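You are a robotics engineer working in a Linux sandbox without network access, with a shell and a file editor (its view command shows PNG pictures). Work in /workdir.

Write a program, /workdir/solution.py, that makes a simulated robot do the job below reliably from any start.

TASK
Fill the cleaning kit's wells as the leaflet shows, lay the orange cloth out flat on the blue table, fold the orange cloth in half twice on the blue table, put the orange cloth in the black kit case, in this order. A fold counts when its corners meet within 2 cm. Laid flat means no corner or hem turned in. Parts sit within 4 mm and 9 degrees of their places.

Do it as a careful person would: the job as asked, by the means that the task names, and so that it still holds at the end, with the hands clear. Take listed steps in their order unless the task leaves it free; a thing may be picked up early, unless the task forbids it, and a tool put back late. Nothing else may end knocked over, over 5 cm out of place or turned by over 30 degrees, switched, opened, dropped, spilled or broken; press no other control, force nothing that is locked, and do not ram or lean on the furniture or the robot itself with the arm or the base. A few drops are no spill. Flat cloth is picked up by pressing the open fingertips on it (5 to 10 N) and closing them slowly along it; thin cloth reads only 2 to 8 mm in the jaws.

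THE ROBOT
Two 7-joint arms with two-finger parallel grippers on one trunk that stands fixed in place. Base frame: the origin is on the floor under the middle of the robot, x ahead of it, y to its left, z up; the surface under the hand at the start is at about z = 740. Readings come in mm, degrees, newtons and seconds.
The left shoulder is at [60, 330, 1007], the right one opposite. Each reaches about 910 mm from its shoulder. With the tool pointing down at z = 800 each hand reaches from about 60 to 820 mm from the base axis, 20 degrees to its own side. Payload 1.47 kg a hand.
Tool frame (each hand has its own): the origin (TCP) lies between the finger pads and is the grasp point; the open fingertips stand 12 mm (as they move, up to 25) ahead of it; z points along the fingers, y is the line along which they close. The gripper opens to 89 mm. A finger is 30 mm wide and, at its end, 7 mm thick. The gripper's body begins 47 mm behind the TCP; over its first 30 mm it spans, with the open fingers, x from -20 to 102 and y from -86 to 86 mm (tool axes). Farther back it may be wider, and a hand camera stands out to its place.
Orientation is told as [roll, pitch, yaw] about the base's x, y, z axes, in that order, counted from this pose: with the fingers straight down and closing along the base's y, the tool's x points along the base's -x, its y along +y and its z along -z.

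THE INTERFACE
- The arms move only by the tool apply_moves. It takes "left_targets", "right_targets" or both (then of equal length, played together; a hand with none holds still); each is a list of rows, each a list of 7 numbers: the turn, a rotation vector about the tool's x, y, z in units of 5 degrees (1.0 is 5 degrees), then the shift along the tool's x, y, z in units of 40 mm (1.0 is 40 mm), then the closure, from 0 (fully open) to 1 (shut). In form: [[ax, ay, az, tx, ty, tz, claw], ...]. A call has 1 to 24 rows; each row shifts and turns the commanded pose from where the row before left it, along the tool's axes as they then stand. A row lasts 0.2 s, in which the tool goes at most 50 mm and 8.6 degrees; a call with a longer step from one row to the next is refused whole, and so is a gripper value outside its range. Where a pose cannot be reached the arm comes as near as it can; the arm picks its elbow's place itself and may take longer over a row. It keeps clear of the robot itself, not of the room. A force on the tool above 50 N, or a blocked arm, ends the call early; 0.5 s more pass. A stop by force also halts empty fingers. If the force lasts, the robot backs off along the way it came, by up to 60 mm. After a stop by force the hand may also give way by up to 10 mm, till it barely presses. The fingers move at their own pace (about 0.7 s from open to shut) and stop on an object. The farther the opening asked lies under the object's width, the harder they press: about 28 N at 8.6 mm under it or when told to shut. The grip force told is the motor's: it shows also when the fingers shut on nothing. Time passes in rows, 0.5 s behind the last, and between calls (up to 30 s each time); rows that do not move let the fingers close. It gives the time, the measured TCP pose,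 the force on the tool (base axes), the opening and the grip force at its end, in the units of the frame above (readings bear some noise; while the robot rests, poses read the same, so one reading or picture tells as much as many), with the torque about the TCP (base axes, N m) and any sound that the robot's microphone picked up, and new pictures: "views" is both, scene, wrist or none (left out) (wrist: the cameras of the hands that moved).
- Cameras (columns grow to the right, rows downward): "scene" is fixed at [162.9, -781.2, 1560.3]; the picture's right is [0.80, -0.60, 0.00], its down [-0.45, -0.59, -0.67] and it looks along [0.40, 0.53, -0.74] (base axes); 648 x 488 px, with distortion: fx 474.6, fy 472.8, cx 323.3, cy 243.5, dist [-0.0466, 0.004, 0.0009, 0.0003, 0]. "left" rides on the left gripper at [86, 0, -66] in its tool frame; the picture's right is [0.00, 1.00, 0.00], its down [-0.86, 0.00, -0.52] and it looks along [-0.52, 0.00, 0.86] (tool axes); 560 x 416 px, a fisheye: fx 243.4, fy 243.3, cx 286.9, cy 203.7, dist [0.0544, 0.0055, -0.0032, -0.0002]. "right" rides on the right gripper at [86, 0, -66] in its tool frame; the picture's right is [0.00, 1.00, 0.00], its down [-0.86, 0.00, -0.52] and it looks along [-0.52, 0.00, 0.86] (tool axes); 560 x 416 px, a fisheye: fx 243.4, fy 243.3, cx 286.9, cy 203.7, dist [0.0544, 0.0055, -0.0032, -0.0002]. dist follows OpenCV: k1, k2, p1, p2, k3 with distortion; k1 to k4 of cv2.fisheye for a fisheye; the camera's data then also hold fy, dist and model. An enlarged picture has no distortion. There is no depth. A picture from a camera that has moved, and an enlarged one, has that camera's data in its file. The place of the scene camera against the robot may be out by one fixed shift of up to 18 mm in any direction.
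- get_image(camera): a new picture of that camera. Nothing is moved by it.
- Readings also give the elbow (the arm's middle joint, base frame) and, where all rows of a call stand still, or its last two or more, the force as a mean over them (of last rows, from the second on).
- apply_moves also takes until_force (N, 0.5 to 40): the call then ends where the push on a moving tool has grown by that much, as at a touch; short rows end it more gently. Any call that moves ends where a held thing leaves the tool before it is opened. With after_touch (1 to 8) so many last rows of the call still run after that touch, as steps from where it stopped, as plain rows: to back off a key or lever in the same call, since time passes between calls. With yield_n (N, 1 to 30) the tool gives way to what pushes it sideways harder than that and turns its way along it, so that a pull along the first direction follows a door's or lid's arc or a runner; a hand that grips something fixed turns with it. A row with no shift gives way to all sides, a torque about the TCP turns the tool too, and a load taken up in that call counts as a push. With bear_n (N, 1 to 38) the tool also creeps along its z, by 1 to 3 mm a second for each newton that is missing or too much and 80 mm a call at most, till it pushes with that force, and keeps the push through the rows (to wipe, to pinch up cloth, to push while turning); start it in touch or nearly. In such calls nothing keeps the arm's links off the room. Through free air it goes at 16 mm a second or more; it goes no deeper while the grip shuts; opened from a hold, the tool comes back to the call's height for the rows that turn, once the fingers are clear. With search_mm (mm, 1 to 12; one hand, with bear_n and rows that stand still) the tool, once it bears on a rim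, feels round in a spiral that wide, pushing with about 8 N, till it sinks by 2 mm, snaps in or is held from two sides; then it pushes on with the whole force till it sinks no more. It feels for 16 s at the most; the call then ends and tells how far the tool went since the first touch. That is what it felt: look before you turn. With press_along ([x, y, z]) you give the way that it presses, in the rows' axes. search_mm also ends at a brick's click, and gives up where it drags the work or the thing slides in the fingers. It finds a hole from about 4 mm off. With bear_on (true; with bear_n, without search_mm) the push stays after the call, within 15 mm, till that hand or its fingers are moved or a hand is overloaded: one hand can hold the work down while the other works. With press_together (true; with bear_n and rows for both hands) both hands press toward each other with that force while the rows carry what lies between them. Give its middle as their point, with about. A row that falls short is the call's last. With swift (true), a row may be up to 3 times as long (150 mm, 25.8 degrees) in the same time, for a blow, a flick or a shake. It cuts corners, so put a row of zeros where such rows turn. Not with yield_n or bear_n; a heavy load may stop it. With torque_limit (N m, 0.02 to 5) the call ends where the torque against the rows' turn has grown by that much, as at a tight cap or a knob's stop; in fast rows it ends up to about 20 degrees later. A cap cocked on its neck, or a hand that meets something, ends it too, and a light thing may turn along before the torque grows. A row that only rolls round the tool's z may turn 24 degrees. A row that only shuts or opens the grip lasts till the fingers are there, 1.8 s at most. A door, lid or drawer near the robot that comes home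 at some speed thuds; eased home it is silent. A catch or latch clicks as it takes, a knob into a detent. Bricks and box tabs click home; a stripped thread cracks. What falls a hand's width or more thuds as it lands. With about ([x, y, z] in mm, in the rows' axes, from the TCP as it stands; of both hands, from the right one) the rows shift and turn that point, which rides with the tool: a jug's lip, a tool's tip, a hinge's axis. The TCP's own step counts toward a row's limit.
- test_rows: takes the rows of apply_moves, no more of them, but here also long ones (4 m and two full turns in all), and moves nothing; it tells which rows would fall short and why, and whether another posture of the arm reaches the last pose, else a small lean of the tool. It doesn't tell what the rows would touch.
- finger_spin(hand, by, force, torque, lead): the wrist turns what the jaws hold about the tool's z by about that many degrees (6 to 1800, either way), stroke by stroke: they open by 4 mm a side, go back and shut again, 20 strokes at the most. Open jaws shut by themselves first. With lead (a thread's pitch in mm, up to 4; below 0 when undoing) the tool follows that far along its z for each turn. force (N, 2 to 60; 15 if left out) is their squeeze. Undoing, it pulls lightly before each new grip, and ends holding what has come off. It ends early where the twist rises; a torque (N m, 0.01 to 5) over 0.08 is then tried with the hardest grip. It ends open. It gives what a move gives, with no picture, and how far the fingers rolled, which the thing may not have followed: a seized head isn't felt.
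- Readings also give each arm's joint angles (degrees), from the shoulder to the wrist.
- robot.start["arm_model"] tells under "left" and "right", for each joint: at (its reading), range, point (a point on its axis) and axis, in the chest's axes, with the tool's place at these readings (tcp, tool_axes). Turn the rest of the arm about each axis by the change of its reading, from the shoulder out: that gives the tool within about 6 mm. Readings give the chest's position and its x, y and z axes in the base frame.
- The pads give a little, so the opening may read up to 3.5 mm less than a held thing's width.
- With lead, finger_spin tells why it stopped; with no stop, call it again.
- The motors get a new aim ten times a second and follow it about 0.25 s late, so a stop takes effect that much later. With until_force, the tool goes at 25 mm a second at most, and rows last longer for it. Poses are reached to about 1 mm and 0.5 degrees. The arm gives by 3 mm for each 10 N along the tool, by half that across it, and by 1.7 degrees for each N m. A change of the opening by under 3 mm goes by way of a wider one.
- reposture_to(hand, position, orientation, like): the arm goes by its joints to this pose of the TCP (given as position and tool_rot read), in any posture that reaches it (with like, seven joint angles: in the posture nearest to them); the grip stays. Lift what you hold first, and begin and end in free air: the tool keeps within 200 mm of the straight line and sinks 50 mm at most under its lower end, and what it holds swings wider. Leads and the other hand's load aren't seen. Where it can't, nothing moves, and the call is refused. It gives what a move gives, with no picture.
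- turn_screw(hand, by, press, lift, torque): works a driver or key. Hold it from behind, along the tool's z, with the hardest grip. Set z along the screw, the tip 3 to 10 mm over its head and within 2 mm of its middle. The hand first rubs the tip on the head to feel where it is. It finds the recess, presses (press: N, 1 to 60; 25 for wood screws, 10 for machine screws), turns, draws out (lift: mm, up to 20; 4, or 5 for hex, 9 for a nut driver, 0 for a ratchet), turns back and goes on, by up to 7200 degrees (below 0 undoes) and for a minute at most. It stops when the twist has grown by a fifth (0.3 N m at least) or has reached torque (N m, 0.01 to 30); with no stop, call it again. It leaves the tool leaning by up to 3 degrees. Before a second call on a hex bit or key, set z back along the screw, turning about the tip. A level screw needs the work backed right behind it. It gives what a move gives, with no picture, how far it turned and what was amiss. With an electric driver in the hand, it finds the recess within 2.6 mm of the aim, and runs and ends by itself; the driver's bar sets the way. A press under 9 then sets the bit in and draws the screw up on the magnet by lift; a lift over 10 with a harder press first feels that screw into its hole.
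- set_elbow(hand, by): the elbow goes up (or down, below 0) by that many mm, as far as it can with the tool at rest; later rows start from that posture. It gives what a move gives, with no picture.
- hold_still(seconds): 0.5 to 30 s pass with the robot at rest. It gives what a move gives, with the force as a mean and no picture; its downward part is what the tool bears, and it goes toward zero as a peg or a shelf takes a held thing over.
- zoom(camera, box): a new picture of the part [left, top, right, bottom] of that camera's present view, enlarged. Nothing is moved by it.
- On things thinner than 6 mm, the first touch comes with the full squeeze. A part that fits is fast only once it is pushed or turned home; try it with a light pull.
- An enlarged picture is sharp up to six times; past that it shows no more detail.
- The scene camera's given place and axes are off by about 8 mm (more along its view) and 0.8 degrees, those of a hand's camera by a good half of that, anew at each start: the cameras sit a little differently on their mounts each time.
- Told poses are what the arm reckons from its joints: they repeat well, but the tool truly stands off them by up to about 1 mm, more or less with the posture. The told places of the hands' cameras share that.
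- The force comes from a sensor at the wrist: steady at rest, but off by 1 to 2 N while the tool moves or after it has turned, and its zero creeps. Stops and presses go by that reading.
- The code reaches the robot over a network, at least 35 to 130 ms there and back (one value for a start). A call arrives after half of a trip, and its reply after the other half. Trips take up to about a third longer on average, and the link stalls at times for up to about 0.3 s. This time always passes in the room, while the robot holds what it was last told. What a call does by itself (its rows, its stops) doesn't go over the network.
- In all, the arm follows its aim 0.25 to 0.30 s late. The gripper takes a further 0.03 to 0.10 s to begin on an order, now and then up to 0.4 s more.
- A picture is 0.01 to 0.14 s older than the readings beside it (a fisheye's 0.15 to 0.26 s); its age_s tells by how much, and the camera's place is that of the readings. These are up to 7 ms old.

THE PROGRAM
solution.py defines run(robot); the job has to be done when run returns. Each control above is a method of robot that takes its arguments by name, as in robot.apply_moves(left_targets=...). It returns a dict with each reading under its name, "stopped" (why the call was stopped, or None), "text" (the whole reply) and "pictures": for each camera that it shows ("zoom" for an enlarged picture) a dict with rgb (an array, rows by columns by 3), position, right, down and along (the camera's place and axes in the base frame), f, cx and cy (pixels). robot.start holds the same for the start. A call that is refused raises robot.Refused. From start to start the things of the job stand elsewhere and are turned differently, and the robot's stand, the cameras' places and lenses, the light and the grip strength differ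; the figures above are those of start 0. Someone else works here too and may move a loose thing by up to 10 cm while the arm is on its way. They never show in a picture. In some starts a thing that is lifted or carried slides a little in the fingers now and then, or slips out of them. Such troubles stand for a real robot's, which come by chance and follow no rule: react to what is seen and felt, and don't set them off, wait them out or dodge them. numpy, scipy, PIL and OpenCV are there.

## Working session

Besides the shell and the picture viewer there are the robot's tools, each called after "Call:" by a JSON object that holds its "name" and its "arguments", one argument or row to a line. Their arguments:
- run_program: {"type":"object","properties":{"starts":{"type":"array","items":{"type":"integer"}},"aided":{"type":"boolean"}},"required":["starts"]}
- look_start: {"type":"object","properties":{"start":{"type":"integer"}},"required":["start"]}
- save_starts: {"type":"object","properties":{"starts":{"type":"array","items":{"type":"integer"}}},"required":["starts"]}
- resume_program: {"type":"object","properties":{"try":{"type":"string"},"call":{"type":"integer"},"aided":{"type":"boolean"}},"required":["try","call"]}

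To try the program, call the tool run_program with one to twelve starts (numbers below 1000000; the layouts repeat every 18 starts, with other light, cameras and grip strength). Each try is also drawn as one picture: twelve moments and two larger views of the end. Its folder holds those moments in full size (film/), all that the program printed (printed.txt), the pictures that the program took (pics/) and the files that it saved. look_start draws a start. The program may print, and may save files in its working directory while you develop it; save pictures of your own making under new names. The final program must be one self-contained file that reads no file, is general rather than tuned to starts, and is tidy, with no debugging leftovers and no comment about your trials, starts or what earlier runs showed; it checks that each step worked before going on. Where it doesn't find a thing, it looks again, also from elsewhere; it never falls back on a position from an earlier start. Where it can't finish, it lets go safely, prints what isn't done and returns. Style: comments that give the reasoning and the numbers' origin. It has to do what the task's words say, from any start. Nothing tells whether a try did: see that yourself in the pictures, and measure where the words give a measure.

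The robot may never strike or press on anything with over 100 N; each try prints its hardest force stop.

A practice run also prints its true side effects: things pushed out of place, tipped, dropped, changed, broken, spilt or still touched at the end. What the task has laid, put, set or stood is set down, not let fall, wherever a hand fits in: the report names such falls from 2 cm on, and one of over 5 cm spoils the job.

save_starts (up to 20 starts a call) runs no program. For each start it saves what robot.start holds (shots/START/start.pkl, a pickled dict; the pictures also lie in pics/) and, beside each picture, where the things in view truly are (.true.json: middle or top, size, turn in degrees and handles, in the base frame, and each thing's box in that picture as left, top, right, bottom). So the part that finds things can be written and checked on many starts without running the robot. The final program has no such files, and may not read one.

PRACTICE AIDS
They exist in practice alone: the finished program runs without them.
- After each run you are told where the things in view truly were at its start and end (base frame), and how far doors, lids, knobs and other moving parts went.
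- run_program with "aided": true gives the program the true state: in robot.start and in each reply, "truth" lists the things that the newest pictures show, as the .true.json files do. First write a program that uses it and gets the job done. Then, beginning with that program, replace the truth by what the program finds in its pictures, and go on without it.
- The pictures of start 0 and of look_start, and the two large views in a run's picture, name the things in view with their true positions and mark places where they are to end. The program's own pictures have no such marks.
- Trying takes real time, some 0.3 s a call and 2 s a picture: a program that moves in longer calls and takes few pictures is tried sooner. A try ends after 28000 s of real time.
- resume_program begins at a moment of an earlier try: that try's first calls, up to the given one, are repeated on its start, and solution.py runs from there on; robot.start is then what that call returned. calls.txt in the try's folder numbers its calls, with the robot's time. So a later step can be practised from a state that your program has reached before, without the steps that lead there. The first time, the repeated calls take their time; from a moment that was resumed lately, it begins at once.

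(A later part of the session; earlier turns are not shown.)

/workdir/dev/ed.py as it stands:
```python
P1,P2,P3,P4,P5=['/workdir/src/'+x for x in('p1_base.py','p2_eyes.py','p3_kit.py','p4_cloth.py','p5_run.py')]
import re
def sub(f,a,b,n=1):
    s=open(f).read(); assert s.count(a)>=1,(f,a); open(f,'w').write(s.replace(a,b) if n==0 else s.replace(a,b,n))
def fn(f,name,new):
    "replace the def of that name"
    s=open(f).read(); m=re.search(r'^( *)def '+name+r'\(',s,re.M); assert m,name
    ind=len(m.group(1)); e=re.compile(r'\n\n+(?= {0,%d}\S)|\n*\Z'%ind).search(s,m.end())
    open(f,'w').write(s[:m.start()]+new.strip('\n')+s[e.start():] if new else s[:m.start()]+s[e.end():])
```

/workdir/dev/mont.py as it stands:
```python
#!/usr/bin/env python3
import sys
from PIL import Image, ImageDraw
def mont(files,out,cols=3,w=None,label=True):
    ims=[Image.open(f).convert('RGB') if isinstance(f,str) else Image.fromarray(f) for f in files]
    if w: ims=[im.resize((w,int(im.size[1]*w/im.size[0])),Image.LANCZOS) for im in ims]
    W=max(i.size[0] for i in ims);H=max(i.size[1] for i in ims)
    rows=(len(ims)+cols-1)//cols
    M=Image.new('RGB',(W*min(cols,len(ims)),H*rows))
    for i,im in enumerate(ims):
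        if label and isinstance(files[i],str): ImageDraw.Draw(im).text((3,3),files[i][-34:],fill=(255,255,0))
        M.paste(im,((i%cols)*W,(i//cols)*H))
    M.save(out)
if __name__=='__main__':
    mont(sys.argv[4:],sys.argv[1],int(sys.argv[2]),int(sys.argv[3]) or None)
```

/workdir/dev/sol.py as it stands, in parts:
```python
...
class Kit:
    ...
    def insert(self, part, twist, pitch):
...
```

Call:
{"name": "run_program", "arguments": {
  "starts": [1,2,3,4,5,7,8,9,11,12,13,15],
  "aided": true
}}

```text
start 1: the program ran to its end; ended at 917 s after 421 calls; force stops 0; side effects: kit cloth is still touched; picture: runs/043_start1/film.png
truly, at the start (base frame, mm): solvent bottle middle [537.0, -41.0, 784.0], turned 46.0 degrees; swab tube middle [670.0, -228.0, 781.0], turned -96.0 degrees; reel cleaner middle [629.0, -166.0, 776.0], turned -54.0 degrees; orange cloth middle [458.0, 291.0, 760.0], its own corners [[374.0, 351.0, 745.0], [448.0, 292.0, 741.0], [411.0, 231.0, 757.0], [523.0, 401.0, 741.0]], 26% lying open; blue table top [630.0, 50.0, 740.0], turned -90.0 degrees; black kit case top [440.0, -204.0, 744.0], turned -90.0 degrees
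truly, at the end (base frame, mm): solvent bottle middle [501.0, -343.0, 787.0], turned 45.0 degrees; swab tube middle [442.0, -343.0, 785.0], turned -22.0 degrees; reel cleaner middle [380.0, -342.0, 780.0], turned -90.0 degrees; orange cloth middle [353.0, 244.0, 745.0], its own corners [[261.0, 146.0, 733.0], [351.0, 404.0, 741.0], [263.0, 352.0, 762.0], [303.0, 123.0, 767.0]], 47% lying open; blue table top [630.0, 50.0, 740.0], turned -90.0 degrees; black kit case top [440.0, -204.0, 744.0], turned -90.0 degrees; black kit case middle [440.0, -240.0, 755.0], turned -90.0 degrees

start 2: the program ran to its end; ended at 721 s after 338 calls; force stops 0; side effects: none; picture: runs/043_start2/film.png
truly, at the start (base frame, mm): solvent bottle middle [680.0, -24.0, 784.0], turned 11.0 degrees; swab tube middle [710.0, -333.0, 781.0], turned -45.0 degrees; reel cleaner middle [627.0, -67.0, 776.0], turned 90.0 degrees; orange cloth middle [570.0, 229.0, 762.0], its own corners [[528.0, 309.0, 748.0], [550.0, 232.0, 742.0], [522.0, 230.0, 758.0], [668.0, 296.0, 741.0]], 24% lying open; blue table top [680.0, 100.0, 740.0], turned -90.0 degrees; black kit case top [490.0, -154.0, 744.0], turned -90.0 degrees; black kit case middle [490.0, -190.0, 755.0], turned -90.0 degrees; leaflet middle [875.0, -181.0, 873.0], turned -91.0 degrees
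truly, at the end (base frame, mm): solvent bottle middle [553.0, -293.0, 787.0], turned -34.0 degrees; swab tube middle [492.0, -291.0, 785.0], turned 15.0 degrees; reel cleaner middle [429.0, -293.0, 780.0], turned 90.0 degrees; orange cloth middle [505.0, -157.0, 748.0], its own corners [[427.0, -218.0, 747.0], [425.0, -220.0, 748.0], [432.0, -228.0, 750.0], [433.0, -218.0, 745.0]], 28% lying open; blue table top [680.0, 100.0, 740.0], turned -90.0 degrees; black kit case top [490.0, -154.0, 744.0], turned -90.0 degrees; black kit case middle [490.0, -190.0, 755.0], turned -90.0 degrees

start 3: the program ran to its end; ended at 848 s after 421 calls; force stops 0; side effects: none; picture: runs/043_start3/film.png
truly, at the start (base frame, mm): solvent bottle middle [631.0, -355.0, 784.0], turned 75.0 degrees; swab tube middle [706.0, -317.0, 781.0], turned -6.0 degrees; reel cleaner middle [725.0, -165.0, 776.0], turned 62.0 degrees; orange cloth middle [508.0, 220.0, 761.0], its own corners [[413.0, 243.0, 752.0], [482.0, 205.0, 743.0], [539.0, 124.0, 784.0], [545.0, 347.0, 741.0]], 28% lying open; blue table top [680.0, 0.0, 740.0], turned -90.0 degrees; black kit case top [490.0, -254.0, 744.0], turned -90.0 degrees
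truly, at the end (base frame, mm): solvent bottle middle [553.0, -391.0, 787.0], turned 75.0 degrees; swab tube middle [493.0, -392.0, 785.0], turned 54.0 degrees; reel cleaner middle [430.0, -392.0, 780.0], turned -91.0 degrees; orange cloth middle [394.0, 208.0, 743.0], its own corners [[317.0, 342.0, 739.0], [331.0, 58.0, 751.0], [315.0, 78.0, 738.0], [339.0, 366.0, 741.0]], 49% lying open; blue table top [680.0, 0.0, 740.0], turned -90.0 degrees; black kit case top [490.0, -254.0, 744.0], turned -90.0 degrees; black kit case middle [490.0, -290.0, 755.0], turned -90.0 degrees

start 4: the program ran to its end; ended at 554 s after 262 calls; force stops 0; side effects: none; picture: runs/043_start4/film.png
truly, at the start (base frame, mm): solvent bottle middle [627.0, 14.0, 784.0], turned 64.0 degrees; swab tube middle [694.0, -134.0, 781.0], turned -88.0 degrees; reel cleaner middle [501.0, -49.0, 776.0], turned -50.0 degrees; orange cloth middle [490.0, 271.0, 760.0], its own corners [[418.0, 324.0, 754.0], [483.0, 266.0, 741.0], [466.0, 242.0, 796.0], [532.0, 374.0, 741.0]], 28% lying open; blue table top [630.0, 50.0, 740.0], turned -90.0 degrees; black kit case top [440.0, -204.0, 744.0], turned -90.0 degrees
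truly, at the end (base frame, mm): solvent bottle middle [503.0, -343.0, 787.0], turned 64.0 degrees; swab tube middle [443.0, -342.0, 785.0], turned 167.0 degrees; reel cleaner middle [381.0, -343.0, 780.0], turned -90.0 degrees; orange cloth middle [457.0, -195.0, 748.0], its own corners [[395.0, -273.0, 746.0], [390.0, -268.0, 749.0], [383.0, -264.0, 746.0], [382.0, -263.0, 745.0]], 27% lying open; blue table top [630.0, 50.0, 740.0], turned -90.0 degrees; black kit case top [440.0, -204.0, 744.0], turned -90.0 degrees; black kit case middle [440.0, -240.0, 755.0], turned -90.0 degrees

start 5: the program ran to its end; ended at 929 s after 421 calls; force stops 0; side effects: kit cloth is still touched; picture: runs/043_start5/film.png
truly, at the start (base frame, mm): solvent bottle middle [693.0, -269.0, 784.0], turned -67.0 degrees; swab tube middle [524.0, -36.0, 781.0], turned 71.0 degrees; reel cleaner middle [626.0, -447.0, 776.0], turned 17.0 degrees; orange cloth middle [603.0, 328.0, 761.0], its own corners [[553.0, 406.0, 751.0], [573.0, 321.0, 742.0], [526.0, 288.0, 741.0], [687.0, 381.0, 741.0]], 22% lying open; blue table top [680.0, 50.0, 740.0], turned -90.0 degrees; black kit case top [490.0, -204.0, 744.0], turned -90.0 degrees
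truly, at the end (base frame, mm): solvent bottle middle [552.0, -343.0, 787.0], turned -111.0 degrees; swab tube middle [493.0, -343.0, 785.0], turned 72.0 degrees; reel cleaner middle [430.0, -343.0, 780.0], turned -89.0 degrees; orange cloth middle [519.0, 186.0, 742.0], its own corners [[665.0, 335.0, 743.0], [660.0, 46.0, 741.0], [376.0, 39.0, 748.0], [370.0, 326.0, 743.0]], 99% lying open; blue table top [680.0, 50.0, 740.0], turned -90.0 degrees; black kit case top [489.0, -204.0, 744.0], turned -90.0 degrees; black kit case middle [489.0, -241.0, 755.0], turned -90.0 degrees; leaflet middle [896.0, -161.0, 873.0], turned -94.0 degrees

start 7: the program ran to its end; ended at 682 s after 322 calls; force stops 0; side effects: none; picture: runs/043_start7/film.png
truly, at the start (base frame, mm): solvent bottle middle [596.0, -453.0, 784.0], turned -128.0 degrees; swab tube middle [600.0, -164.0, 781.0], turned -80.0 degrees; reel cleaner middle [660.0, -323.0, 776.0], turned -153.0 degrees; orange cloth middle [560.0, 223.0, 760.0], its own corners [[465.0, 248.0, 745.0], [535.0, 204.0, 743.0], [538.0, 180.0, 763.0], [597.0, 333.0, 741.0]], 28% lying open; blue table top [630.0, 0.0, 740.0], turned -90.0 degrees; black kit case top [440.0, -254.0, 744.0], turned -90.0 degrees; black kit case middle [440.0, -290.0, 755.0], turned -90.0 degrees; leaflet middle [827.0, -327.0, 873.0], turned -97.0 degrees
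truly, at the end (base frame, mm): solvent bottle middle [502.0, -391.0, 787.0], turned -117.0 degrees; swab tube middle [443.0, -394.0, 785.0], turned -79.0 degrees; reel cleaner middle [379.0, -393.0, 780.0], turned 90.0 degrees; orange cloth middle [452.0, -258.0, 748.0], its own corners [[380.0, -330.0, 748.0], [388.0, -332.0, 757.0], [392.0, -335.0, 747.0], [383.0, -330.0, 746.0]], 27% lying open; blue table top [630.0, 0.0, 740.0], turned -90.0 degrees; black kit case top [440.0, -254.0, 744.0], turned -90.0 degrees; black kit case middle [440.0, -290.0, 755.0], turned -90.0 degrees

start 8: the program ran to its end; ended at 901 s after 421 calls; force stops 0; side effects: none; picture: runs/043_start8/film.png
truly, at the start (base frame, mm): solvent bottle middle [619.0, -145.0, 784.0], turned -22.0 degrees; swab tube middle [497.0, 12.0, 781.0], turned 122.0 degrees; reel cleaner middle [627.0, -321.0, 776.0], turned -85.0 degrees; orange cloth middle [477.0, 284.0, 760.0], its own corners [[394.0, 337.0, 751.0], [457.0, 282.0, 741.0], [451.0, 176.0, 742.0], [566.0, 378.0, 741.0]], 30% lying open; blue table top [580.0, 50.0, 740.0], turned -90.0 degrees; black kit case top [390.0, -204.0, 744.0], turned -90.0 degrees; black kit case middle [390.0, -240.0, 755.0], turned -90.0 degrees; leaflet middle [783.0, -254.0, 873.0], turned -94.0 degrees
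truly, at the end (base frame, mm): solvent bottle middle [451.0, -343.0, 787.0], turned 54.0 degrees; swab tube middle [393.0, -343.0, 785.0], turned 122.0 degrees; reel cleaner middle [329.0, -341.0, 780.0], turned -90.0 degrees; orange cloth middle [568.0, 282.0, 745.0], its own corners [[615.0, 167.0, 741.0], [631.0, 178.0, 750.0], [487.0, 222.0, 742.0], [478.0, 219.0, 741.0]], 35% lying open; blue table top [580.0, 50.0, 740.0], turned -90.0 degrees; black kit case top [390.0, -204.0, 744.0], turned -90.0 degrees

start 9: the program ran to its end; ended at 699 s after 317 calls; force stops 0; side effects: none; picture: runs/043_start9/film.png
truly, at the start (base frame, mm): solvent bottle middle [554.0, -192.0, 784.0], turned -25.0 degrees; swab tube middle [607.0, -64.0, 781.0], turned 113.0 degrees; reel cleaner middle [578.0, 102.0, 776.0], turned 12.0 degrees; orange cloth middle [485.0, 337.0, 759.0], its own corners [[421.0, 406.0, 751.0], [480.0, 346.0, 741.0], [425.0, 300.0, 745.0], [563.0, 425.0, 741.0]], 27% lying open; blue table top [580.0, 150.0, 740.0], turned -90.0 degrees; black kit case top [390.0, -104.0, 744.0], turned -90.0 degrees
truly, at the end (base frame, mm): solvent bottle middle [451.0, -242.0, 787.0], turned -70.0 degrees; swab tube middle [391.0, -242.0, 785.0], turned 38.0 degrees; reel cleaner middle [330.0, -242.0, 780.0], turned -91.0 degrees; orange cloth middle [413.0, -102.0, 750.0], its own corners [[360.0, -175.0, 747.0], [339.0, -176.0, 745.0], [349.0, -183.0, 748.0], [365.0, -178.0, 745.0]], 26% lying open; blue table top [580.0, 150.0, 740.0], turned -90.0 degrees; black kit case top [390.0, -104.0, 744.0], turned -90.0 degrees; black kit case middle [390.0, -140.0, 755.0], turned -90.0 degrees

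start 11: the program ran to its end; ended at 164 s after 93 calls; force stops 0; side effects: none; picture: runs/043_start11/film.png
truly, at the start (base frame, mm): solvent bottle middle [543.0, 54.0, 784.0], turned -87.0 degrees; swab tube middle [616.0, 94.0, 781.0], turned -34.0 degrees; reel cleaner middle [638.0, -83.0, 776.0], turned -155.0 degrees; orange cloth middle [465.0, 390.0, 759.0], its own corners [[398.0, 460.0, 741.0], [461.0, 399.0, 741.0], [403.0, 354.0, 751.0], [546.0, 485.0, 741.0]], 26% lying open; blue table top [580.0, 150.0, 740.0], turned -90.0 degrees; black kit case top [407.0, -246.0, 744.0], turned 1.0 degrees; black kit case middle [444.0, -245.0, 755.0], turned 1.0 degrees
truly, at the end (base frame, mm): solvent bottle middle [546.0, -182.0, 787.0], turned -82.0 degrees; swab tube middle [545.0, -240.0, 785.0], turned -64.0 degrees; reel cleaner middle [548.0, -303.0, 780.0], turned -178.0 degrees; orange cloth middle [465.0, 390.0, 759.0], its own corners [[398.0, 460.0, 741.0], [461.0, 399.0, 741.0], [403.0, 354.0, 751.0], [546.0, 485.0, 741.0]], 26% lying open; blue table top [580.0, 150.0, 740.0], turned -90.0 degrees; black kit case top [408.0, -246.0, 744.0], turned 1.0 degrees; black kit case middle [444.0, -245.0, 755.0], turned 1.0 degrees

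start 12: the program ran to its end; ended at 797 s after 352 calls; force stops 0; side effects: none; picture: runs/043_start12/film.png
truly, at the start (base frame, mm): solvent bottle middle [794.0, -396.0, 784.0], turned -179.0 degrees; swab tube middle [676.0, -80.0, 781.0], turned 154.0 degrees; reel cleaner middle [739.0, -269.0, 776.0], turned -77.0 degrees; orange cloth middle [608.0, 244.0, 763.0], its own corners [[561.0, 323.0, 760.0], [554.0, 251.0, 743.0], [529.0, 212.0, 741.0], [677.0, 309.0, 741.0]], 21% lying open; blue table top [730.0, 50.0, 740.0], turned -90.0 degrees; black kit case top [540.0, -204.0, 744.0], turned -90.0 degrees
truly, at the end (base frame, mm): solvent bottle middle [602.0, -341.0, 787.0], turned -134.0 degrees; swab tube middle [542.0, -341.0, 785.0], turned 154.0 degrees; reel cleaner middle [481.0, -342.0, 780.0], turned -90.0 degrees; orange cloth middle [556.0, -198.0, 748.0], its own corners [[496.0, -277.0, 753.0], [495.0, -275.0, 745.0], [491.0, -275.0, 746.0], [486.0, -269.0, 749.0]], 26% lying open; blue table top [730.0, 50.0, 740.0], turned -90.0 degrees; black kit case top [540.0, -204.0, 744.0], turned -90.0 degrees; black kit case middle [540.0, -240.0, 755.0], turned -90.0 degrees

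start 13: the program ran to its end; ended at 970 s after 421 calls; force stops 0; side effects: none; picture: runs/043_start13/film.png
truly, at the start (base frame, mm): solvent bottle middle [734.0, -360.0, 784.0], turned -19.0 degrees; swab tube middle [709.0, -275.0, 781.0], turned -146.0 degrees; reel cleaner middle [648.0, -148.0, 776.0], turned -14.0 degrees; orange cloth middle [532.0, 209.0, 759.0], its own corners [[461.0, 274.0, 749.0], [522.0, 207.0, 743.0], [490.0, 161.0, 756.0], [592.0, 310.0, 741.0]], 27% lying open; blue table top [680.0, 0.0, 740.0], turned -90.0 degrees; black kit case top [490.0, -254.0, 744.0], turned -90.0 degrees
truly, at the end (base frame, mm): solvent bottle middle [552.0, -393.0, 787.0], turned -94.0 degrees; swab tube middle [493.0, -393.0, 785.0], turned 154.0 degrees; reel cleaner middle [431.0, -392.0, 780.0], turned -90.0 degrees; orange cloth middle [610.0, 220.0, 751.0], its own corners [[756.0, 222.0, 741.0], [539.0, 123.0, 742.0], [467.0, 264.0, 741.0], [615.0, 266.0, 741.0]], 40% lying open; blue table top [680.0, 0.0, 740.0], turned -90.0 degrees; black kit case top [491.0, -254.0, 744.0], turned -90.0 degrees; black kit case middle [491.0, -290.0, 755.0], turned -90.0 degrees

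start 15: the program ran to its end; ended at 649 s after 304 calls; force stops 0; side effects: none; picture: runs/043_start15/film.png
truly, at the start (base frame, mm): solvent bottle middle [651.0, -373.0, 784.0], turned -66.0 degrees; swab tube middle [660.0, -215.0, 781.0], turned 159.0 degrees; reel cleaner middle [512.0, -27.0, 776.0], turned 172.0 degrees; orange cloth middle [497.0, 243.0, 765.0], its own corners [[446.0, 314.0, 750.0], [461.0, 257.0, 741.0], [423.0, 211.0, 742.0], [597.0, 302.0, 741.0]], 22% lying open; blue table top [630.0, 50.0, 740.0], turned -90.0 degrees; black kit case top [440.0, -204.0, 744.0], turned -90.0 degrees
truly, at the end (base frame, mm): solvent bottle middle [501.0, -342.0, 787.0], turned -67.0 degrees; swab tube middle [441.0, -343.0, 785.0], turned -141.0 degrees; reel cleaner middle [379.0, -343.0, 780.0], turned 90.0 degrees; orange cloth middle [469.0, -209.0, 749.0], its own corners [[400.0, -285.0, 746.0], [403.0, -287.0, 751.0], [415.0, -288.0, 745.0], [399.0, -280.0, 745.0]], 26% lying open; blue table top [630.0, 50.0, 740.0], turned -90.0 degrees; black kit case top [440.0, -204.0, 744.0], turned -90.0 degrees; black kit case middle [440.0, -240.0, 755.0], turned -90.0 degrees
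```

```bash
cd /workdir; dev/S 043 | sed 's/; the commanded pose is now[^>]*//g; s/stopped in row//g'
```

```text
043/1 917s one@99: 0.67 | once@140: s303,148,301,150 0-3(-1,3,-1) 1-2(-10,4,1) | again@170: s147,150,153,150 2(-3,-8,1) 3(0,-8,2) 0(-8,-10,4) MAX 13 | stow@207: s157,157,155,140 3(-15,9,0) 1(-21,9,1) 2(-15,1,2) MAX 23 | <putting the cloth in the case: the cloth does not lie folded in the tray> | stow@207: s162,165,159,142 3(-15,9,0) 1(-21,9,1) 2(-15,1,2) MAX 23 | fetch@254: 0.17 | one@275: 0.34 | one@293: 0.41 | slide@309: 0.41 | one@321: 0.41 | one@337: 0.46 | slide@353: 0.46 | <retake> | <the hem is not in the fingers> | !!LIMIT
043/2 721s <reel cleaner:  3 (right hand): the held thing left the tool> | one@112: 0.49 | slide@129: 0.50 | <retake> | <the hem is not in the fingers> | once@231: s295,147,298,148 0-3(2,2,1) 1-2(-6,1,3) | again@264: s147,149,148,150 0(-6,4,3) 1(1,6,3) 3(-6,6,5) MAX 10 | stow@302: s150,152,160,157 0(-6,0,2) 1(-8,-2,3) 2(-1,-10,5) MAX 12 | <all done>
043/3 848s one@96: 0.62 | slide@112: 0.63 | once@172: s303,150,302,149 0-3(12,3,0) 1-2(4,3,9) | again@211: s157,148,153,148 0(13,4,5) 1(3,-3,6) 3(11,10,7) MAX 16 | <retake> | stow@248: s159,143,149,152 0(13,6,3) 1(1,-2,6) 3(7,8,6) MAX 15 | slide@287: 0.26 | <retake> | slide@287: 0.25 | slide@312: 0.25 | <putting the cloth in the case: the cloth could not be taken at the table's edge> | slide@312: 0.25 | one@343: 0.47 | slide@359: 0.47 | <retake> | <the hem is not in the fingers> | !!LIMIT
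043/4 554s one@100: 0.74 | once@142: s300,149,299,149 0-3(0,-3,-2) 1-2(5,-3,-3) | again@172: s151,146,152,150 2(2,5,1) 3(1,0,2) 0(-1,-1,3) MAX 7 | stow@225: s154,151,157,159 0(13,-10,1) 2(1,-1,1) 1(8,-5,4) MAX 16 | <all done>
043/5 929s one@98: 0.29 | one@114: 0.34 | one@131: 0.41 | one@147: 0.55 | slide@164: 0.60 | smooth@200: 1.00 l3,9,6,-2 z3,16,1,1 | once@212: s300,149,301,148 0-1(3,1,-2) 3-2(5,0,-2) | again@241: s150,147,152,151 2(14,7,0) 1(-1,3,1) 3(12,3,7) MAX 16 | <retake> | stow@280: s152,145,150,153 2(14,6,0) 1(-1,2,1) 3(10,3,7) MAX 16 | slide@308: 0.26 | <putting the cloth in the case:  10 (right hand): the held thing left the tool; the commanded pos> | slide@308: 0.18 | one@343: 0.30 | one@359: 0.48 | slide@377: 0.49 | !!LIMIT
043/7 682s <solvent bottle:  5 (right hand): the held thing left the tool> | one@129: 0.44 | slide@145: 0.44 | once@217: s300,148,296,147 0-1(-4,3,1) 3-2(0,3,1) | again@247: s149,149,151,149 0(3,4,1) 3(-4,2,3) 2(-4,3,5) MAX 8 | stow@286: s150,151,152,156 2(9,-5,1) 0(-3,0,2) 1(5,-2,11) MAX 13 | <all done>
043/8 901s one@98: 0.50 | slide@114: 0.49 | slide@127: 0.52 | one@140: 0.40 | <the left hand fell short of its goal> | one@217: 0.45 | slide@234: 0.45 | <the right hand fell short of its goal> | smooth@286: 0.98 l1,3,5,8 z1,1,9,2 | once@298: s293,149,300,145 0-1(-4,0,4) 3-2(-1,-2,1) | again@328: s150,149,148,147 0(-1,4,2) 3(1,16,5) 2(-2,12,7) MAX 17 | <putting the cloth in the case: the left hand fell short of its goal> | stow@365: s151,93,147,138 2(64,-9,0) 3(43,11,0) 1(-12,6,12) MAX 78 | one@404: 0.33 | !!LIMIT
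043/9 699s one@97: 0.49 | <the left hand fell short of its goal> | one@166: 0.73 | once@208: s299,147,300,149 0-3(1,2,1) 1-2(-1,2,2) | again@243: s151,148,150,150 1(1,0,1) 0(1,4,3) 3(-1,5,5) MAX 7 | stow@280: s149,148,152,150 3(26,-2,0) 0(21,1,2) 2(10,-7,3) MAX 26 | <all done>
043/11 164s <giving up: the right hand fell short of its goal> | <not done: laying the cloth flat; folding the cloth; putting the cloth in the case>
043/12 797s one@97: 0.19 | one@114: 0.46 | one@131: 0.50 | slide@148: 0.50 | once@247: s297,149,303,150 0-3(1,1,-2) 1-2(0,0,-1) | again@278: s149,148,152,148 3(-1,2,2) 2(1,3,4) 1(-1,2,9) MAX 9 | stow@315: s150,150,150,158 2(-4,0,1) 3(-9,6,4) 0(1,-2,8) MAX 13 | <all done>
043/13 970s one@97: 0.51 | slide@113: 0.50 | once@210: s296,147,299,148 0-3(0,1,2) 1-2(2,3,1) | again@242: s148,149,150,148 0(0,0,2) 1(-3,2,3) 2(-2,6,9) MAX 11 | stow@279: s156,150,151,136 2(13,-4,0) 0(-1,-5,1) 3(-1,-5,5) MAX 15 | <putting the cloth in the case: the cloth does not lie folded in the tray> | stow@279: s157,152,153,136 2(13,-4,0) 0(-1,-5,1) 3(-1,-5,5) MAX 15 | fetch@324: 0.19 | one@345: 0.36 | slide@362: 0.41 | slide@374: 0.48 | one@387: 0.46 | one@403: 0.38 | !!LIMIT
043/15 649s one@97: 0.41 | slide@113: 0.42 | once@186: s297,147,295,148 0-1(-7,3,2) 3-2(2,5,1) | again@217: s149,144,149,149 0(3,7,2) 3(-1,-1,3) 2(1,1,4) MAX 9 | stow@267: s155,156,155,140 3(-16,8,0) 0(-15,3,1) 1(-12,1,6) MAX 18 | <all done>
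```

```bash
cd /workdir; python3 - <<'E'
import sys; sys.path.insert(0,'dev')
from ed import *
sub('dev/S',"if w[:2]==['STEP','slide'] and fresh: skip=1","if w[:2]==['STEP','slide'] and fresh: skip=step[:4] in('once','agai','stow')")
sub('dev/S',".replace('laying the cloth flat: ','')",".split('; the comm')[0].replace('stopped in row ','r').replace('the held thing left the tool','SLIP').replace('putting the cloth in the case: ','').replace('laying the cloth flat: ','')")
E
dev/S 043 | sed -E 's/ \| once@.*//'; f=""; for s in 1 2 4 7 9 12 13 15; do n=$(grep -n "STEP stow" runs/043_start$s/log.txt | head -1 | awk '{print $3}'); k=$(awk '/STEP stow/{f=1} f&&/stow>carry/{g=1} $1~/^[0-9]+$/{n=$1} g&&/^SHAPE/{print n; exit}' runs/043_start$s/log.txt); f="$f $(ls runs/043_start$s/my/{$k,$((k+1))}_shape.jpg 2>/dev/null)"; done; python3 dev/mont.py pics/a.png 4 400 $f; dev/T 043/9 298 312; dev/T 043/11 88 95
```

```text
043/1 917s one@99: 0.67 | hem@115: 1.01 l1,0,6,-1 z1,5,1,2
043/2 721s <reel cleaner: r3 (right hand): SLIP> | one@112: 0.49 | slide@129: 0.50 | <retake> | <the hem is not in the fingers> | hem@143: 0.66 | draw_back@169: 0.74 | hem@181: 0.86 | hem@205: 0.99 l1,2,2,2 z2,1,3,1
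043/3 848s one@96: 0.62 | slide@112: 0.63 | hem@124: 0.83 | hem@148: 1.02 l1,3,1,1 z1,1,2,1
043/4 554s one@100: 0.74 | hem@117: 1.01 l1,0,4,0 z2,3,1,1
043/5 929s one@98: 0.29 | one@114: 0.34 | one@131: 0.41 | one@147: 0.55 | slide@164: 0.60 | hem@176: 1.00 l3,11,6,-2 z3,14,1,1 | smooth@200: 1.00 l3,9,6,-2 z3,16,1,1
043/7 682s <solvent bottle: r5 (right hand): SLIP> | one@129: 0.44 | slide@145: 0.44 | hem@157: 0.78 | slide@182: 0.70 | hem@193: 0.98 l4,5,5,1 z1,1,7,2
043/8 901s one@98: 0.50 | slide@114: 0.49 | slide@127: 0.52 | one@140: 0.40 | <the left hand fell short of its goal> | hem@156: 0.68 | slide@193: 0.66 | slide@205: 0.66 | one@217: 0.45 | slide@234: 0.45 | <the right hand fell short of its goal> | hem@247: 0.98 l1,4,5,8 z1,1,9,2 | smooth@286: 0.98 l1,3,5,8 z1,1,9,2
043/9 699s one@97: 0.49 | <the left hand fell short of its goal> | hem@113: 0.64 | draw_back@132: 0.68 | slide@143: 0.65 | slide@155: 0.65 | one@166: 0.73 | hem@183: 0.99 l-1,6,1,1 z1,1,6,2
043/11 164s <giving up: the right hand fell short of its goal> | <not done: laying the cloth flat; folding the cloth; putting the cloth in the case>
043/12 797s one@97: 0.19 | one@114: 0.46 | one@131: 0.50 | slide@148: 0.50 | hem@160: 0.81 | slide@186: 0.80 | hem@198: 0.52 | hem@222: 1.01 l1,1,3,1 z1,1,6,1
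043/13 970s one@97: 0.51 | slide@113: 0.50 | hem@126: 0.69 | slide@151: 0.65 | hem@162: 0.97 l0,4,4,0 z1,1,4,1 | hem@186: 1.00 l1,2,1,0 z1,4,1,1
043/15 649s one@97: 0.41 | slide@113: 0.42 | hem@125: 0.75 | slide@150: 0.73 | hem@161: 0.99 l1,2,3,1 z1,1,5,2
298 take l[212,405,760][45,0,180] g4.0 F[-2,-2,4] r[212,285,762][-45,0,180] g6.3 F[0,2,4] ([355,270,744,355,267,743,354,266,741,345,266,746],0.24)
299 take l[212,405,760][45,0,180] g4.0 F[-1,0,4] r[212,286,762][-45,0,180] g6.3 F[-1,1,4] 
300 carry l[361,402,920][-13,-48,-84] g4.0 F[0,-4,0] r[361,288,918][13,-48,84] g4.8 F[0,5,0] ([369,268,781,369,269,779,366,263,789,373,268,787],0.08)
301 carry l[368,162,960][-24,-47,-80] g4.0 F[0,-8,0] r[368,47,963][24,-47,79] g4.8 F[0,8,0] ([364,23,826,364,24,824,362,17,837,367,23,832],0.08)
302 carry l[277,-37,960][-29,-47,-77] g4.0 F[0,-10,0] r[277,-153,962][28,-46,77] g4.8 F[0,11,0] ([269,-176,825,268,-175,823,266,-182,836,271,-176,830],0.08)
303 carry l[424,-38,811][-48,-16,-29] g4.0 F[0,-8,0] r[423,-150,815][33,0,22] g4.4 F[0,7,1] ([338,-173,748,305,-178,745,314,-186,749,350,-176,745],0.22)
304 carry l[468,-38,790][-48,-12,-26] g4.0 F[0,-8,-1] r[467,-148,796][29,5,16] g4.4 F[0,7,1] ([355,-176,748,335,-177,745,344,-184,754,362,-179,746],0.24)
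305 stow l[471,-39,796][-48,-12,-25] g28.3 r[470,-143,801][28,5,15] g27.5 ([360,-175,747,339,-176,745,349,-183,749,365,-178,746],0.25)
306 stow l[480,-4,896][-48,-12,-25] g28.3 r[479,-178,904][18,9,9] g27.5 ([360,-175,747,339,-176,745,349,-183,748,365,-178,745],0.26)
307 travel l[400,580,1021][0,0,-90] g28.3 
308 reposture l[400,580,1020][0,0,-90] g28.3 
SURVEY case [446.2,-245.5] 1.6 {'solv': [547,-182,823],'swab': [548,-238,778],'reel': [549,-304,795]} [1,1,1]
90 reposture r[240,-167,950][-45,0,180] g88.7 
91 travel r[228,-130,928][-45,0,-180] g58.0 ["right hand  (row 3: the arm would meet the robot's body; short by 33.0 mm and 0.0 degrees)"] 
PRINT giving up: the right hand fell short of its goal
92 travel r[400,-381,1019][0,0,90] g5.6 
93 reposture r[400,-381,1019][0,0,90] g5.6 
PRINT not done: laying the cloth flat; folding the cloth; putting the cloth in the case
END
```

View /workdir/pics/a.png

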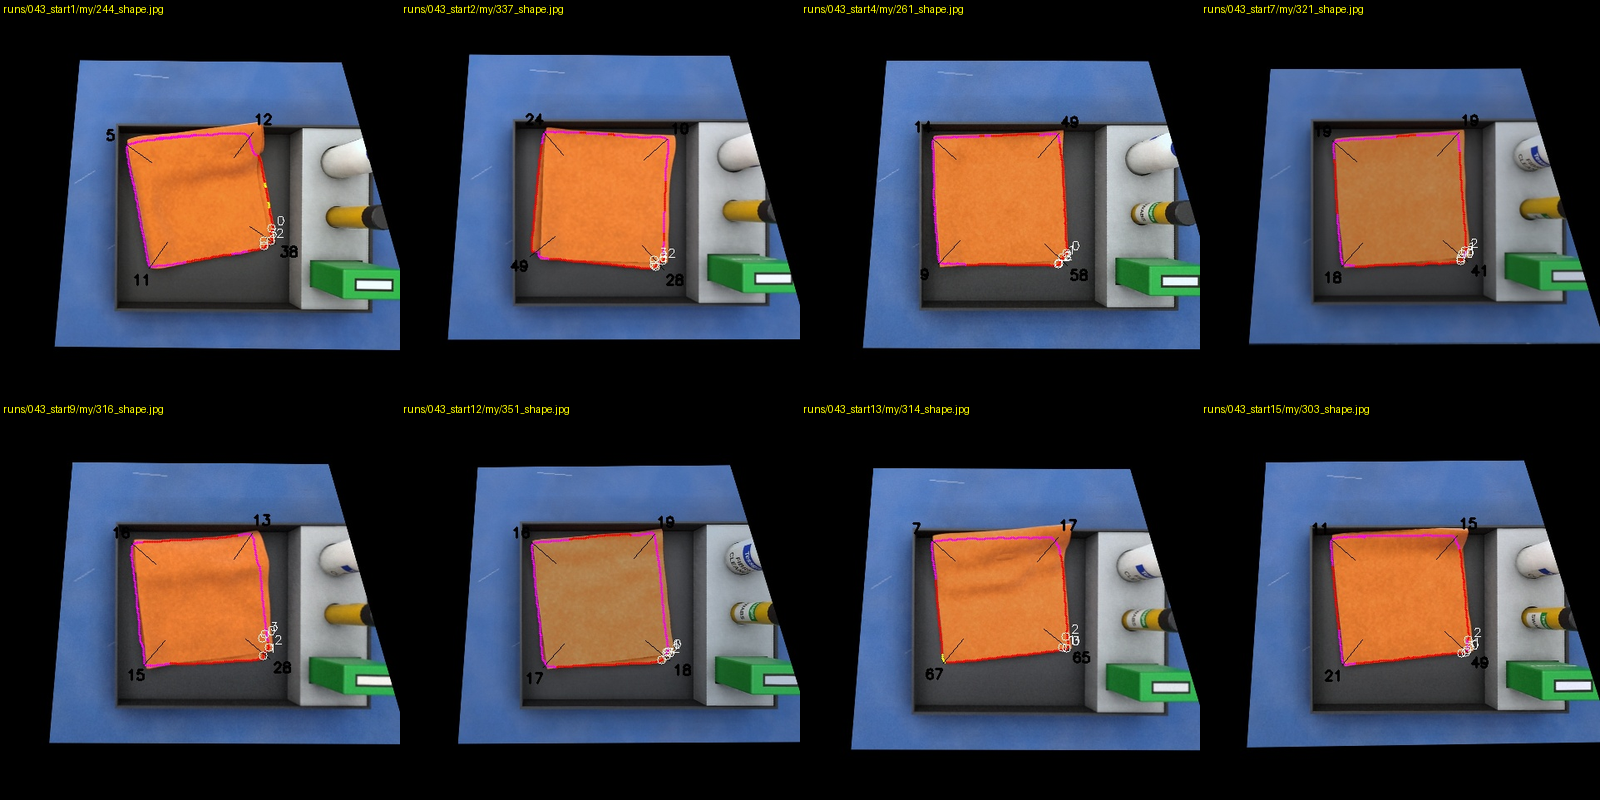

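```bash
cd /workdir && cat dev/W | head -20; for s in 1 4 9 15 13 2 7 12; do dev/W stow 043/$s | cut -c1-900; grep -E "stow>carry" runs/043_start$s/log.txt | head -5 | sed -n '1p;4p' | grep -oE "g[0-9.]+ F\[[^]]*\]" | tr '\n' ' '; echo; done
```

```text
#!/usr/bin/env python3
# corner offsets through a step (stow, fold_again): W glob step
import sys,glob,re,numpy as np
for d in sorted(sum([glob.glob('/workdir/runs/'+g.replace('/','_start')) for g in sys.argv[2:]],[])):
    on=0;out=[]
    for l in open(d+'/log.txt'):
        w=l.split()
        if l.startswith('STEP') and w[1]!='slide': on=w[1]==sys.argv[1]; order=None
        m=re.search(r'\|orange \((\[.*?\])',l)
        if on and m and re.search('take|carry|withdraw|lay',w[2]) and 'travel' not in w[2] and 'grip' not in w[2]:
            K=np.reshape(eval(m.group(1)),(4,3)); j=lambda v:','.join(map(str,v))
            out.append(w[2].split('>')[-1][0]+f'[{j(K[2]-[0,0,740])}]'+' '.join(j(K[i]-K[2]) for i in (3,0,1)))
    if out: print(d[14:].replace('_start','/'),' | '.join(out))
043/1 s[407,231,3]3,0,1 -6,-2,3 4,8,0 | s[406,231,3]3,0,1 -6,-2,4 4,8,0 | t[402,234,3]3,0,1 -6,-2,3 4,8,-1 | t[401,234,3]3,0,1 -6,-2,3 3,8,-1 | t[400,234,3]3,0,1 -6,-2,3 4,8,-1 | t[400,234,3]3,0,1 -6,-2,3 3,8,-1 | c[407,233,40]10,4,-2 16,-6,9 3,12,-3 | c[401,-76,84]7,4,-2 15,-6,9 1,11,2 | c[309,-273,81]7,3,-2 13,-7,9 1,9,4 | c[369,-283,7]2,8,-2 18,-3,-2 -5,9,-1 | c[407,-285,6]1,8,-1 15,-2,-1 -4,8,1
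g4.0 F[1, -7, 1] g4.4 F[-1, 8, -2] g4.0 F[2, -14, 0] g4.8 F[0, 17, -3] 
043/4 s[410,236,3]-2,-5,0 -3,-7,1 -2,-5,-2 | s[409,236,3]-1,-5,0 -3,-6,1 -2,-5,-2 | t[400,237,3]-2,-5,0 -7,-7,2 -3,-5,-1 | t[399,240,3]-2,-5,0 -7,-8,1 -3,-6,-1 | t[399,240,3]-2,-5,0 -6,-8,1 -3,-6,-1 | t[399,240,3]-3,-5,0 -7,-8,1 -3,-6,-1 | c[410,245,35]1,0,-1 3,-9,11 -2,-3,6 | c[406,-61,78]3,0,-2 6,-9,10 -2,-4,6 | c[311,-259,76]2,0,-1 6,-9,9 -1,-4,6 | c[350,-259,7]-1,1,-2 31,-15,0 4,-4,1 | c[383,-264,6]-1,1,-1 12,-9,-1 7,-4,4
g5.7 F[1, 3, 0] g5.7 F[0, 2, -1] g5.7 F[0, 2, -2] g6.0 F[0, 3, 0] 
043/9 s[359,268,1]-2,5,6 0,4,4 1,1,2 | s[358,268,1]-1,5,6 1,4,4 1,1,2 | t[355,267,1]-8,0,5 2,4,4 1,1,2 | t[354,266,1]-8,0,5 1,4,3 1,1,2 | t[354,266,1]-9,0,5 1,4,3 1,1,2 | c[366,263,49]7,5,-2 3,5,-8 3,6,-10 | c[362,17,97]5,6,-5 2,6,-11 2,7,-13 | c[266,-182,96]5,6,-6 3,6,-11 2,7,-13 | c[314,-186,9]36,10,-4 24,13,-1 -9,8,-4 | c[344,-184,14]18,5,-8 11,8,-6 -9,7,-9
g4.0 F[0, -4, 0] g4.8 F[0, 5, 0] g4.0 F[0, -8, 0] g4.4 F[0, 7, 1] 
043/15 s[409,227,5]-1,-3,-1 3,6,-2 -1,-1,-4 | t[406,227,5]0,-2,-2 4,7,-2 0,0,-4 | t[404,225,5]0,-1,-2 4,8,-2 0,1,-4 | t[404,225,5]-1,-1,-2 4,7,-2 0,0,-4 | t[403,225,5]0,-2,-2 4,7,-2 0,0,-4 | c[422,220,45]0,7,-10 -19,9,-8 -25,6,-5 | c[417,-80,88]0,6,-10 -19,8,-8 -19,5,-2 | c[322,-280,87]-1,6,-10 -18,9,-7 -17,4,1 | c[382,-287,7]-18,9,-2 -17,3,-1 -13,1,3 | c[415,-288,7]-16,9,-2 -15,3,-1 -11,1,3
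g4.8 F[0, -7, 1] g4.4 F[0, 9, 1] g4.8 F[2, -12, 2] g4.4 F[-1, 15, 3] 
043/13 s[456,214,9]3,-5,-8 3,-5,-6 -1,-3,-5 | s[456,214,10]2,-5,-9 3,-5,-7 -1,-3,-6 | t[448,210,9]10,-1,-8 10,-2,-6 7,1,-5 | t[445,210,9]9,-1,-8 9,-1,-6 7,1,-5 | t[444,210,9]9,-1,-8 10,-1,-6 7,1,-5 | t[444,210,9]9,-1,-8 9,-1,-6 7,1,-5 | c[462,202,49]-18,4,-10 -17,4,-12 -1,7,-14 | c[467,-128,90]-16,3,-10 -14,3,-12 -1,6,-13 | c[372,-327,89]-14,3,-9 -13,4,-12 -1,6,-13 | c[436,-331,5]-14,0,4 -14,-1,1 -13,5,0 | c[473,-333,5]-13,-2,5 -13,-2,2 -13,4,0
g4.5 F[0, -4, -1] g4.8 F[0, 5, -1] g4.5 F[1, -9, -1] g4.8 F[-1, 9, 0] 
043/2 s[460,201,1]-6,6,5 -6,4,3 1,6,3 | s[460,201,1]-6,5,5 -6,4,3 1,6,3 | t[463,201,1]-9,4,6 -6,4,3 1,6,3 | t[463,200,1]-10,5,5 -7,5,3 1,7,3 | t[463,200,1]-9,5,5 -7,5,3 1,7,3 | c[443,200,39]20,13,-5 18,13,-10 17,12,-12 | c[463,-20,81]6,11,-6 4,11,-11 3,11,-12 | c[368,-220,80]6,11,-6 5,10,-10 3,12,-11 | c[399,-225,9]2,11,-4 -3,11,-3 -6,8,-1 | c[435,-224,11]1,11,-6 -4,11,-5 -7,8,-3
g3.9 F[-1, -12, 2] g4.7 F[0, 8, 0] g4.3 F[1, -19, 1] g5.5 F[0, 16, 0] 
043/7 s[405,239,6]1,0,-2 7,2,-4 4,-2,-5 | s[404,239,6]1,0,-2 8,2,-4 5,-2,-5 | t[403,239,6]2,0,-2 8,2,-4 5,-2,-5 | t[403,239,6]2,0,-2 8,2,-4 5,-2,-5 | c[413,230,41]0,5,-9 -10,5,-12 -19,2,-5 | c[415,-132,81]0,5,-8 -12,4,-11 -24,1,-3 | c[324,-333,81]1,6,-8 -13,5,-11 -19,2,-3 | c[358,-335,7]-10,5,-1 -13,5,0 -7,3,9 | c[392,-335,7]-9,5,0 -12,5,1 -4,3,11
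g5.5 F[-1, -2, 0] g6.0 F[0, 3, 0] g5.2 F[0, -2, 2] g6.0 F[0, 3, 1] 
043/12 s[508,184,5]-1,-1,-2 0,-3,-4 -2,-1,5 | s[508,184,5]-2,-1,-2 -1,-3,-4 -3,-1,5 | t[500,180,5]-2,0,-2 -2,-2,-4 -6,0,4 | t[497,183,5]-1,-1,-2 -1,-3,-4 -4,-1,4 | c[515,183,45]-3,4,-5 -20,-3,6 10,-1,5 | c[512,-70,85]-3,4,-3 -17,-3,9 7,0,5 | c[428,-270,84]-3,5,-3 -18,-2,8 6,-1,5 | c[476,-274,6]-14,1,0 -6,-7,5 6,2,-1 | c[490,-275,6]-5,6,2 4,-2,16 4,0,-1
g4.4 F[1, -2, 0] g4.8 F[-1, 4, 0] g4.4 F[1, -5, 0] g4.4 F[-4, 10, 1] 
```

```bash
cd /workdir && grep -h -B1 "fell short" runs/043_start{8,9}/log.txt | grep -v "^PRINT\|^--" | sed -E 's/\|.*//; s/, /,/g' | cut -c1-420; for s in 1 2 3 5; do grep -B6 "NOTE retake" runs/043_start$s/log.txt | grep "take>grip" | sed -E 's/ J\[[^]]*\]//g; s/, /,/g; s/\|.*//' | sed "s/^/$s: /"; done
```

```text
170 362.0 lay_flat>lay_by_hem>carry  l[542,320,779][-46,-8,-7] g1.6 F[0,-2,0] J[-36,33,21,116,41,56,123,1227] r[524,202,785][47,-11,10] g2.8 F[1,2,0] J[24,89,71,26,147,-51,18,998] ['right hand out of reach,approached as far as the arm can: row 8 (row 8: the arm is stretched; short by 21.0 mm and 5.0 degrees)','stops so far: 1']  
262 555.4 lay_flat>lay_by_hem>carry  l[563,354,770][-45,-4,-3] g2.0 F[0,-1,0] J[119,-48,-132,110,11,50,147,1176] r[544,166,776][46,-7,6] g2.0 F[0,1,0] J[21,90,77,25,140,-54,21,993] ['right hand out of reach,approached as far as the arm can: row 9 (row 9: the arm is stretched; short by 20.0 mm and 5.0 degrees)','stops so far: 1']  
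387 821.1 do_job>stow>carry  l[364,180,944][-20,-47,-81] g4.4 F[1,-2,0] J[65,-32,-63,146,24,62,84,1269] r[365,68,946][-47,21,-144] g4.0 F[0,2,0] J[-21,51,76,100,176,-41,174,1180] ['right hand out of reach,approached as far as the arm can: row 6 (row 6: joint 5,7 at its end (1 is at the shoulder); short by 7.0 mm and 8.0 degrees)','stops so far: 1']  
118 231.6 lay_by_hem>pull>slide  l[250,312,827][20,0,-180] g6.3 F[0,2,0] J[-31,-48,21,178,40,62,-41,1239] r[252,213,818][-21,0,-180] g5.7 F[0,0,0] J[18,36,52,119,-46,24,99,1224]   
1: 375 825.7 lay_by_hem>take>grip  l[263,358,758][45,0,-180] g1.6 F[1,0,2] r[263,112,760][-45,0,-180] g0.0 F[-1,0,0]   
2: 154 294.0 lay_by_hem>take>grip  l[313,305,760][45,0,180] g2.0 F[-2,-3,3] r[312,115,760][-45,0,-180] g10.9 F[0,2,0]  
3: 276 569.4 take_at_edge>take>grip  l[314,357,761][45,0,-180] g2.9 F[0,-4,6] r[313,227,759][-45,0,180] g11.6 F[0,3,0]  
3: 303 618.2 take_at_edge>take>grip  l[314,340,761][45,0,-180] g2.9 F[0,-2,7] r[313,211,760][-45,0,180] g0.0 F[0,0,0]   
3: 380 773.6 lay_by_hem>take>grip  l[313,361,759][45,0,180] g0.0 F[1,-1,1] r[314,61,762][-46,1,-180] g2.5 F[-2,2,6]   
5: 297 641.6 take_at_edge>take>grip  l[312,352,760][46,0,180] g4.8 F[0,-9,3] r[312,225,760][-45,0,-180] g12.1 F[0,7,0]  
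```

```bash
cd /workdir && ls runs/043_start3/my | grep jpg | tr '\n' ' '; ls runs/043_start5/my | grep jpg | tr '\n' ' '; cat dev/tip.py; dev/T 043/3 262 312 200 | grep -v "travel\|reposture"
```

```text
096_shape.jpg 112_shape.jpg 124_shape.jpg 148_shape.jpg 172_shape.jpg 191_shape.jpg 211_shape.jpg 222_shape.jpg 241_shape.jpg 260_shape.jpg 271_shape.jpg 287_shape.jpg 298_shape.jpg 312_shape.jpg 323_shape.jpg 332_shape.jpg 343_shape.jpg 359_shape.jpg 370_shape.jpg 402_shape.jpg 413_shape.jpg 098_shape.jpg 114_shape.jpg 131_shape.jpg 147_shape.jpg 164_shape.jpg 176_shape.jpg 200_shape.jpg 212_shape.jpg 224_shape.jpg 241_shape.jpg 252_shape.jpg 272_shape.jpg 292_shape.jpg 308_shape.jpg 319_shape.jpg 343_shape.jpg 359_shape.jpg 377_shape.jpg 390_shape.jpg 416_shape.jpg # tip.py run:call:cornerindex ... -> close-ups of quad corners from the three views
import sys,pickle; sys.path.insert(0,'dev')
from sol import *
rows=[]
for a in sys.argv[1:]:
    run,call,i=a.split(':'); pics,c,half,t=pickle.load(open(f'runs/{run.replace("/","_start")}/my/{int(call):03d}_shape.pkl','rb'))
    s=Shape(pics,Grid(c,half)); q=s.quad()[int(i)]; g=Grid(q+unit(s.middle-q)*25,45,0.45); row=[]
    for p in pics:
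        im=np.ascontiguousarray(g.draw(p)[::-1,::-1]); f=im.astype(float); im=np.clip(f+2.0*(cv2.GaussianBlur(f,(0,0),1.5)-cv2.GaussianBlur(f,(0,0),12)),0,255).astype(np.uint8)
        px=lambda xy:tuple(int(v) for v in (len(g.xy)-1-(np.array(xy[:2])-g.origin)/g.cell)[::-1])
        cv2.circle(im,px(q),3,(0,255,0),1)
        if t:
            for k in t['own_corners']: cv2.circle(im,px(on_plane(p,project(p,k),740)),3,(255,255,255),1)
        row.append(im)
    cv2.putText(row[0],a,(2,12),0,.45,(0,0,0),1); rows.append(np.hstack(row))
if len(rows)%2: rows.append(rows[-1]*0)
cv2.imwrite('pics/a.png',np.vstack([np.hstack(rows[i:i+2]) for i in range(0,len(rows),2)])[...,::-1])
262 press l[380,293,765][0,0,174] g87.2 
263 grip BEAR l[380,293,756][0,0,173] g88.0 F[-1,0,5] ([460,220,746,449,213,747,447,216,741,457,225,747],0.26)
264 slide BEAR l[387,292,756][0,0,173] g88.3 F[-1,0,6] ([465,217,746,454,211,747,452,214,741,463,223,747],0.26)
265 slide l[386,291,814][0,0,173] g87.2 ([465,218,746,454,211,747,452,214,741,463,223,747],0.26)
SHAPE area 0.259 0.26 [157,146,152,150] lack [3,2,5,8] K [465,218,746,454,211,747,452,214,741,463,223,747]
274 take l[314,339,766][45,0,180] g56.0 r[313,247,767][-45,0,-180] g55.7 ([467,215,746,456,208,747,453,211,741,459,218,748],0.25)
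275 take l[314,357,761][45,0,-180] g2.9 F[0,-4,6] r[313,227,759][-45,0,180] g11.6 F[0,2,0] ([466,218,744,454,210,747,453,212,741,460,220,747],0.25)
276 grip l[314,357,761][45,0,-180] g2.9 F[0,-4,6] r[313,227,759][-45,0,180] g11.6 F[0,3,0] 
277 take l[314,357,761][45,0,-180] g2.9 F[0,-3,7] r[313,227,758][-45,0,180] g11.6 F[0,2,0] 
278 take l[314,357,761][45,0,-180] g2.9 F[0,-2,5] r[314,228,758][-45,0,180] g11.6 
279 take l[313,339,764][45,0,-180] g55.7 r[313,247,766][-45,0,-180] g55.7 ([466,218,744,454,210,747,453,212,741,460,220,747],0.26)
280 take l[305,383,836][45,0,180] g55.7 r[305,202,835][-45,0,180] g55.7 
NOTE retake
SHAPE area 0.255 0.26 [159,143,149,152] lack [4,4,4,9] K [466,218,744,454,210,747,453,212,741,460,220,747]
289 press l[380,283,765][0,0,175] g88.3 
290 grip BEAR l[380,283,756][0,0,175] g89.1 F[-1,0,5] ([466,218,744,454,210,747,453,212,741,461,220,747],0.26)
291 slide BEAR l[388,272,756][0,0,169] g89.1 F[0,1,5] ([467,200,744,454,193,747,453,196,741,461,203,747],0.26)
292 slide l[386,272,814][0,0,168] g88.3 ([467,200,744,454,193,747,452,196,741,461,203,747],0.26)
SHAPE area 0.256 0.26 [158,147,147,151] lack [3,4,2,9] K [467,200,744,454,193,747,452,196,741,461,203,747]
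301 take l[314,320,765][45,0,180] g56.0 r[313,232,766][-45,0,-180] g55.7 ([472,199,744,459,192,747,458,194,741,465,202,747],0.25)
302 take l[314,340,761][45,0,-180] g2.9 F[0,-3,7] r[313,211,760][-45,0,180] g0.0 ([469,205,745,456,198,747,455,200,741,462,208,747],0.24)
303 grip l[314,340,761][45,0,-180] g2.9 F[0,-2,7] r[313,211,760][-45,0,180] g0.0 ([469,205,745,456,198,747,455,200,741,462,209,747],0.24)
304 take l[312,320,763][45,0,-180] g55.7 r[313,233,766][-45,0,-180] g55.7 ([469,206,745,457,198,747,456,201,741,463,209,747],0.26)
305 take l[305,364,836][45,0,-180] g55.7 r[306,187,836][-45,0,-180] g55.7 
NOTE retake
SHAPE area 0.252 0.26 [158,143,149,148] lack [3,1,3,9] K [469,206,745,457,198,747,456,201,741,463,209,747]
```

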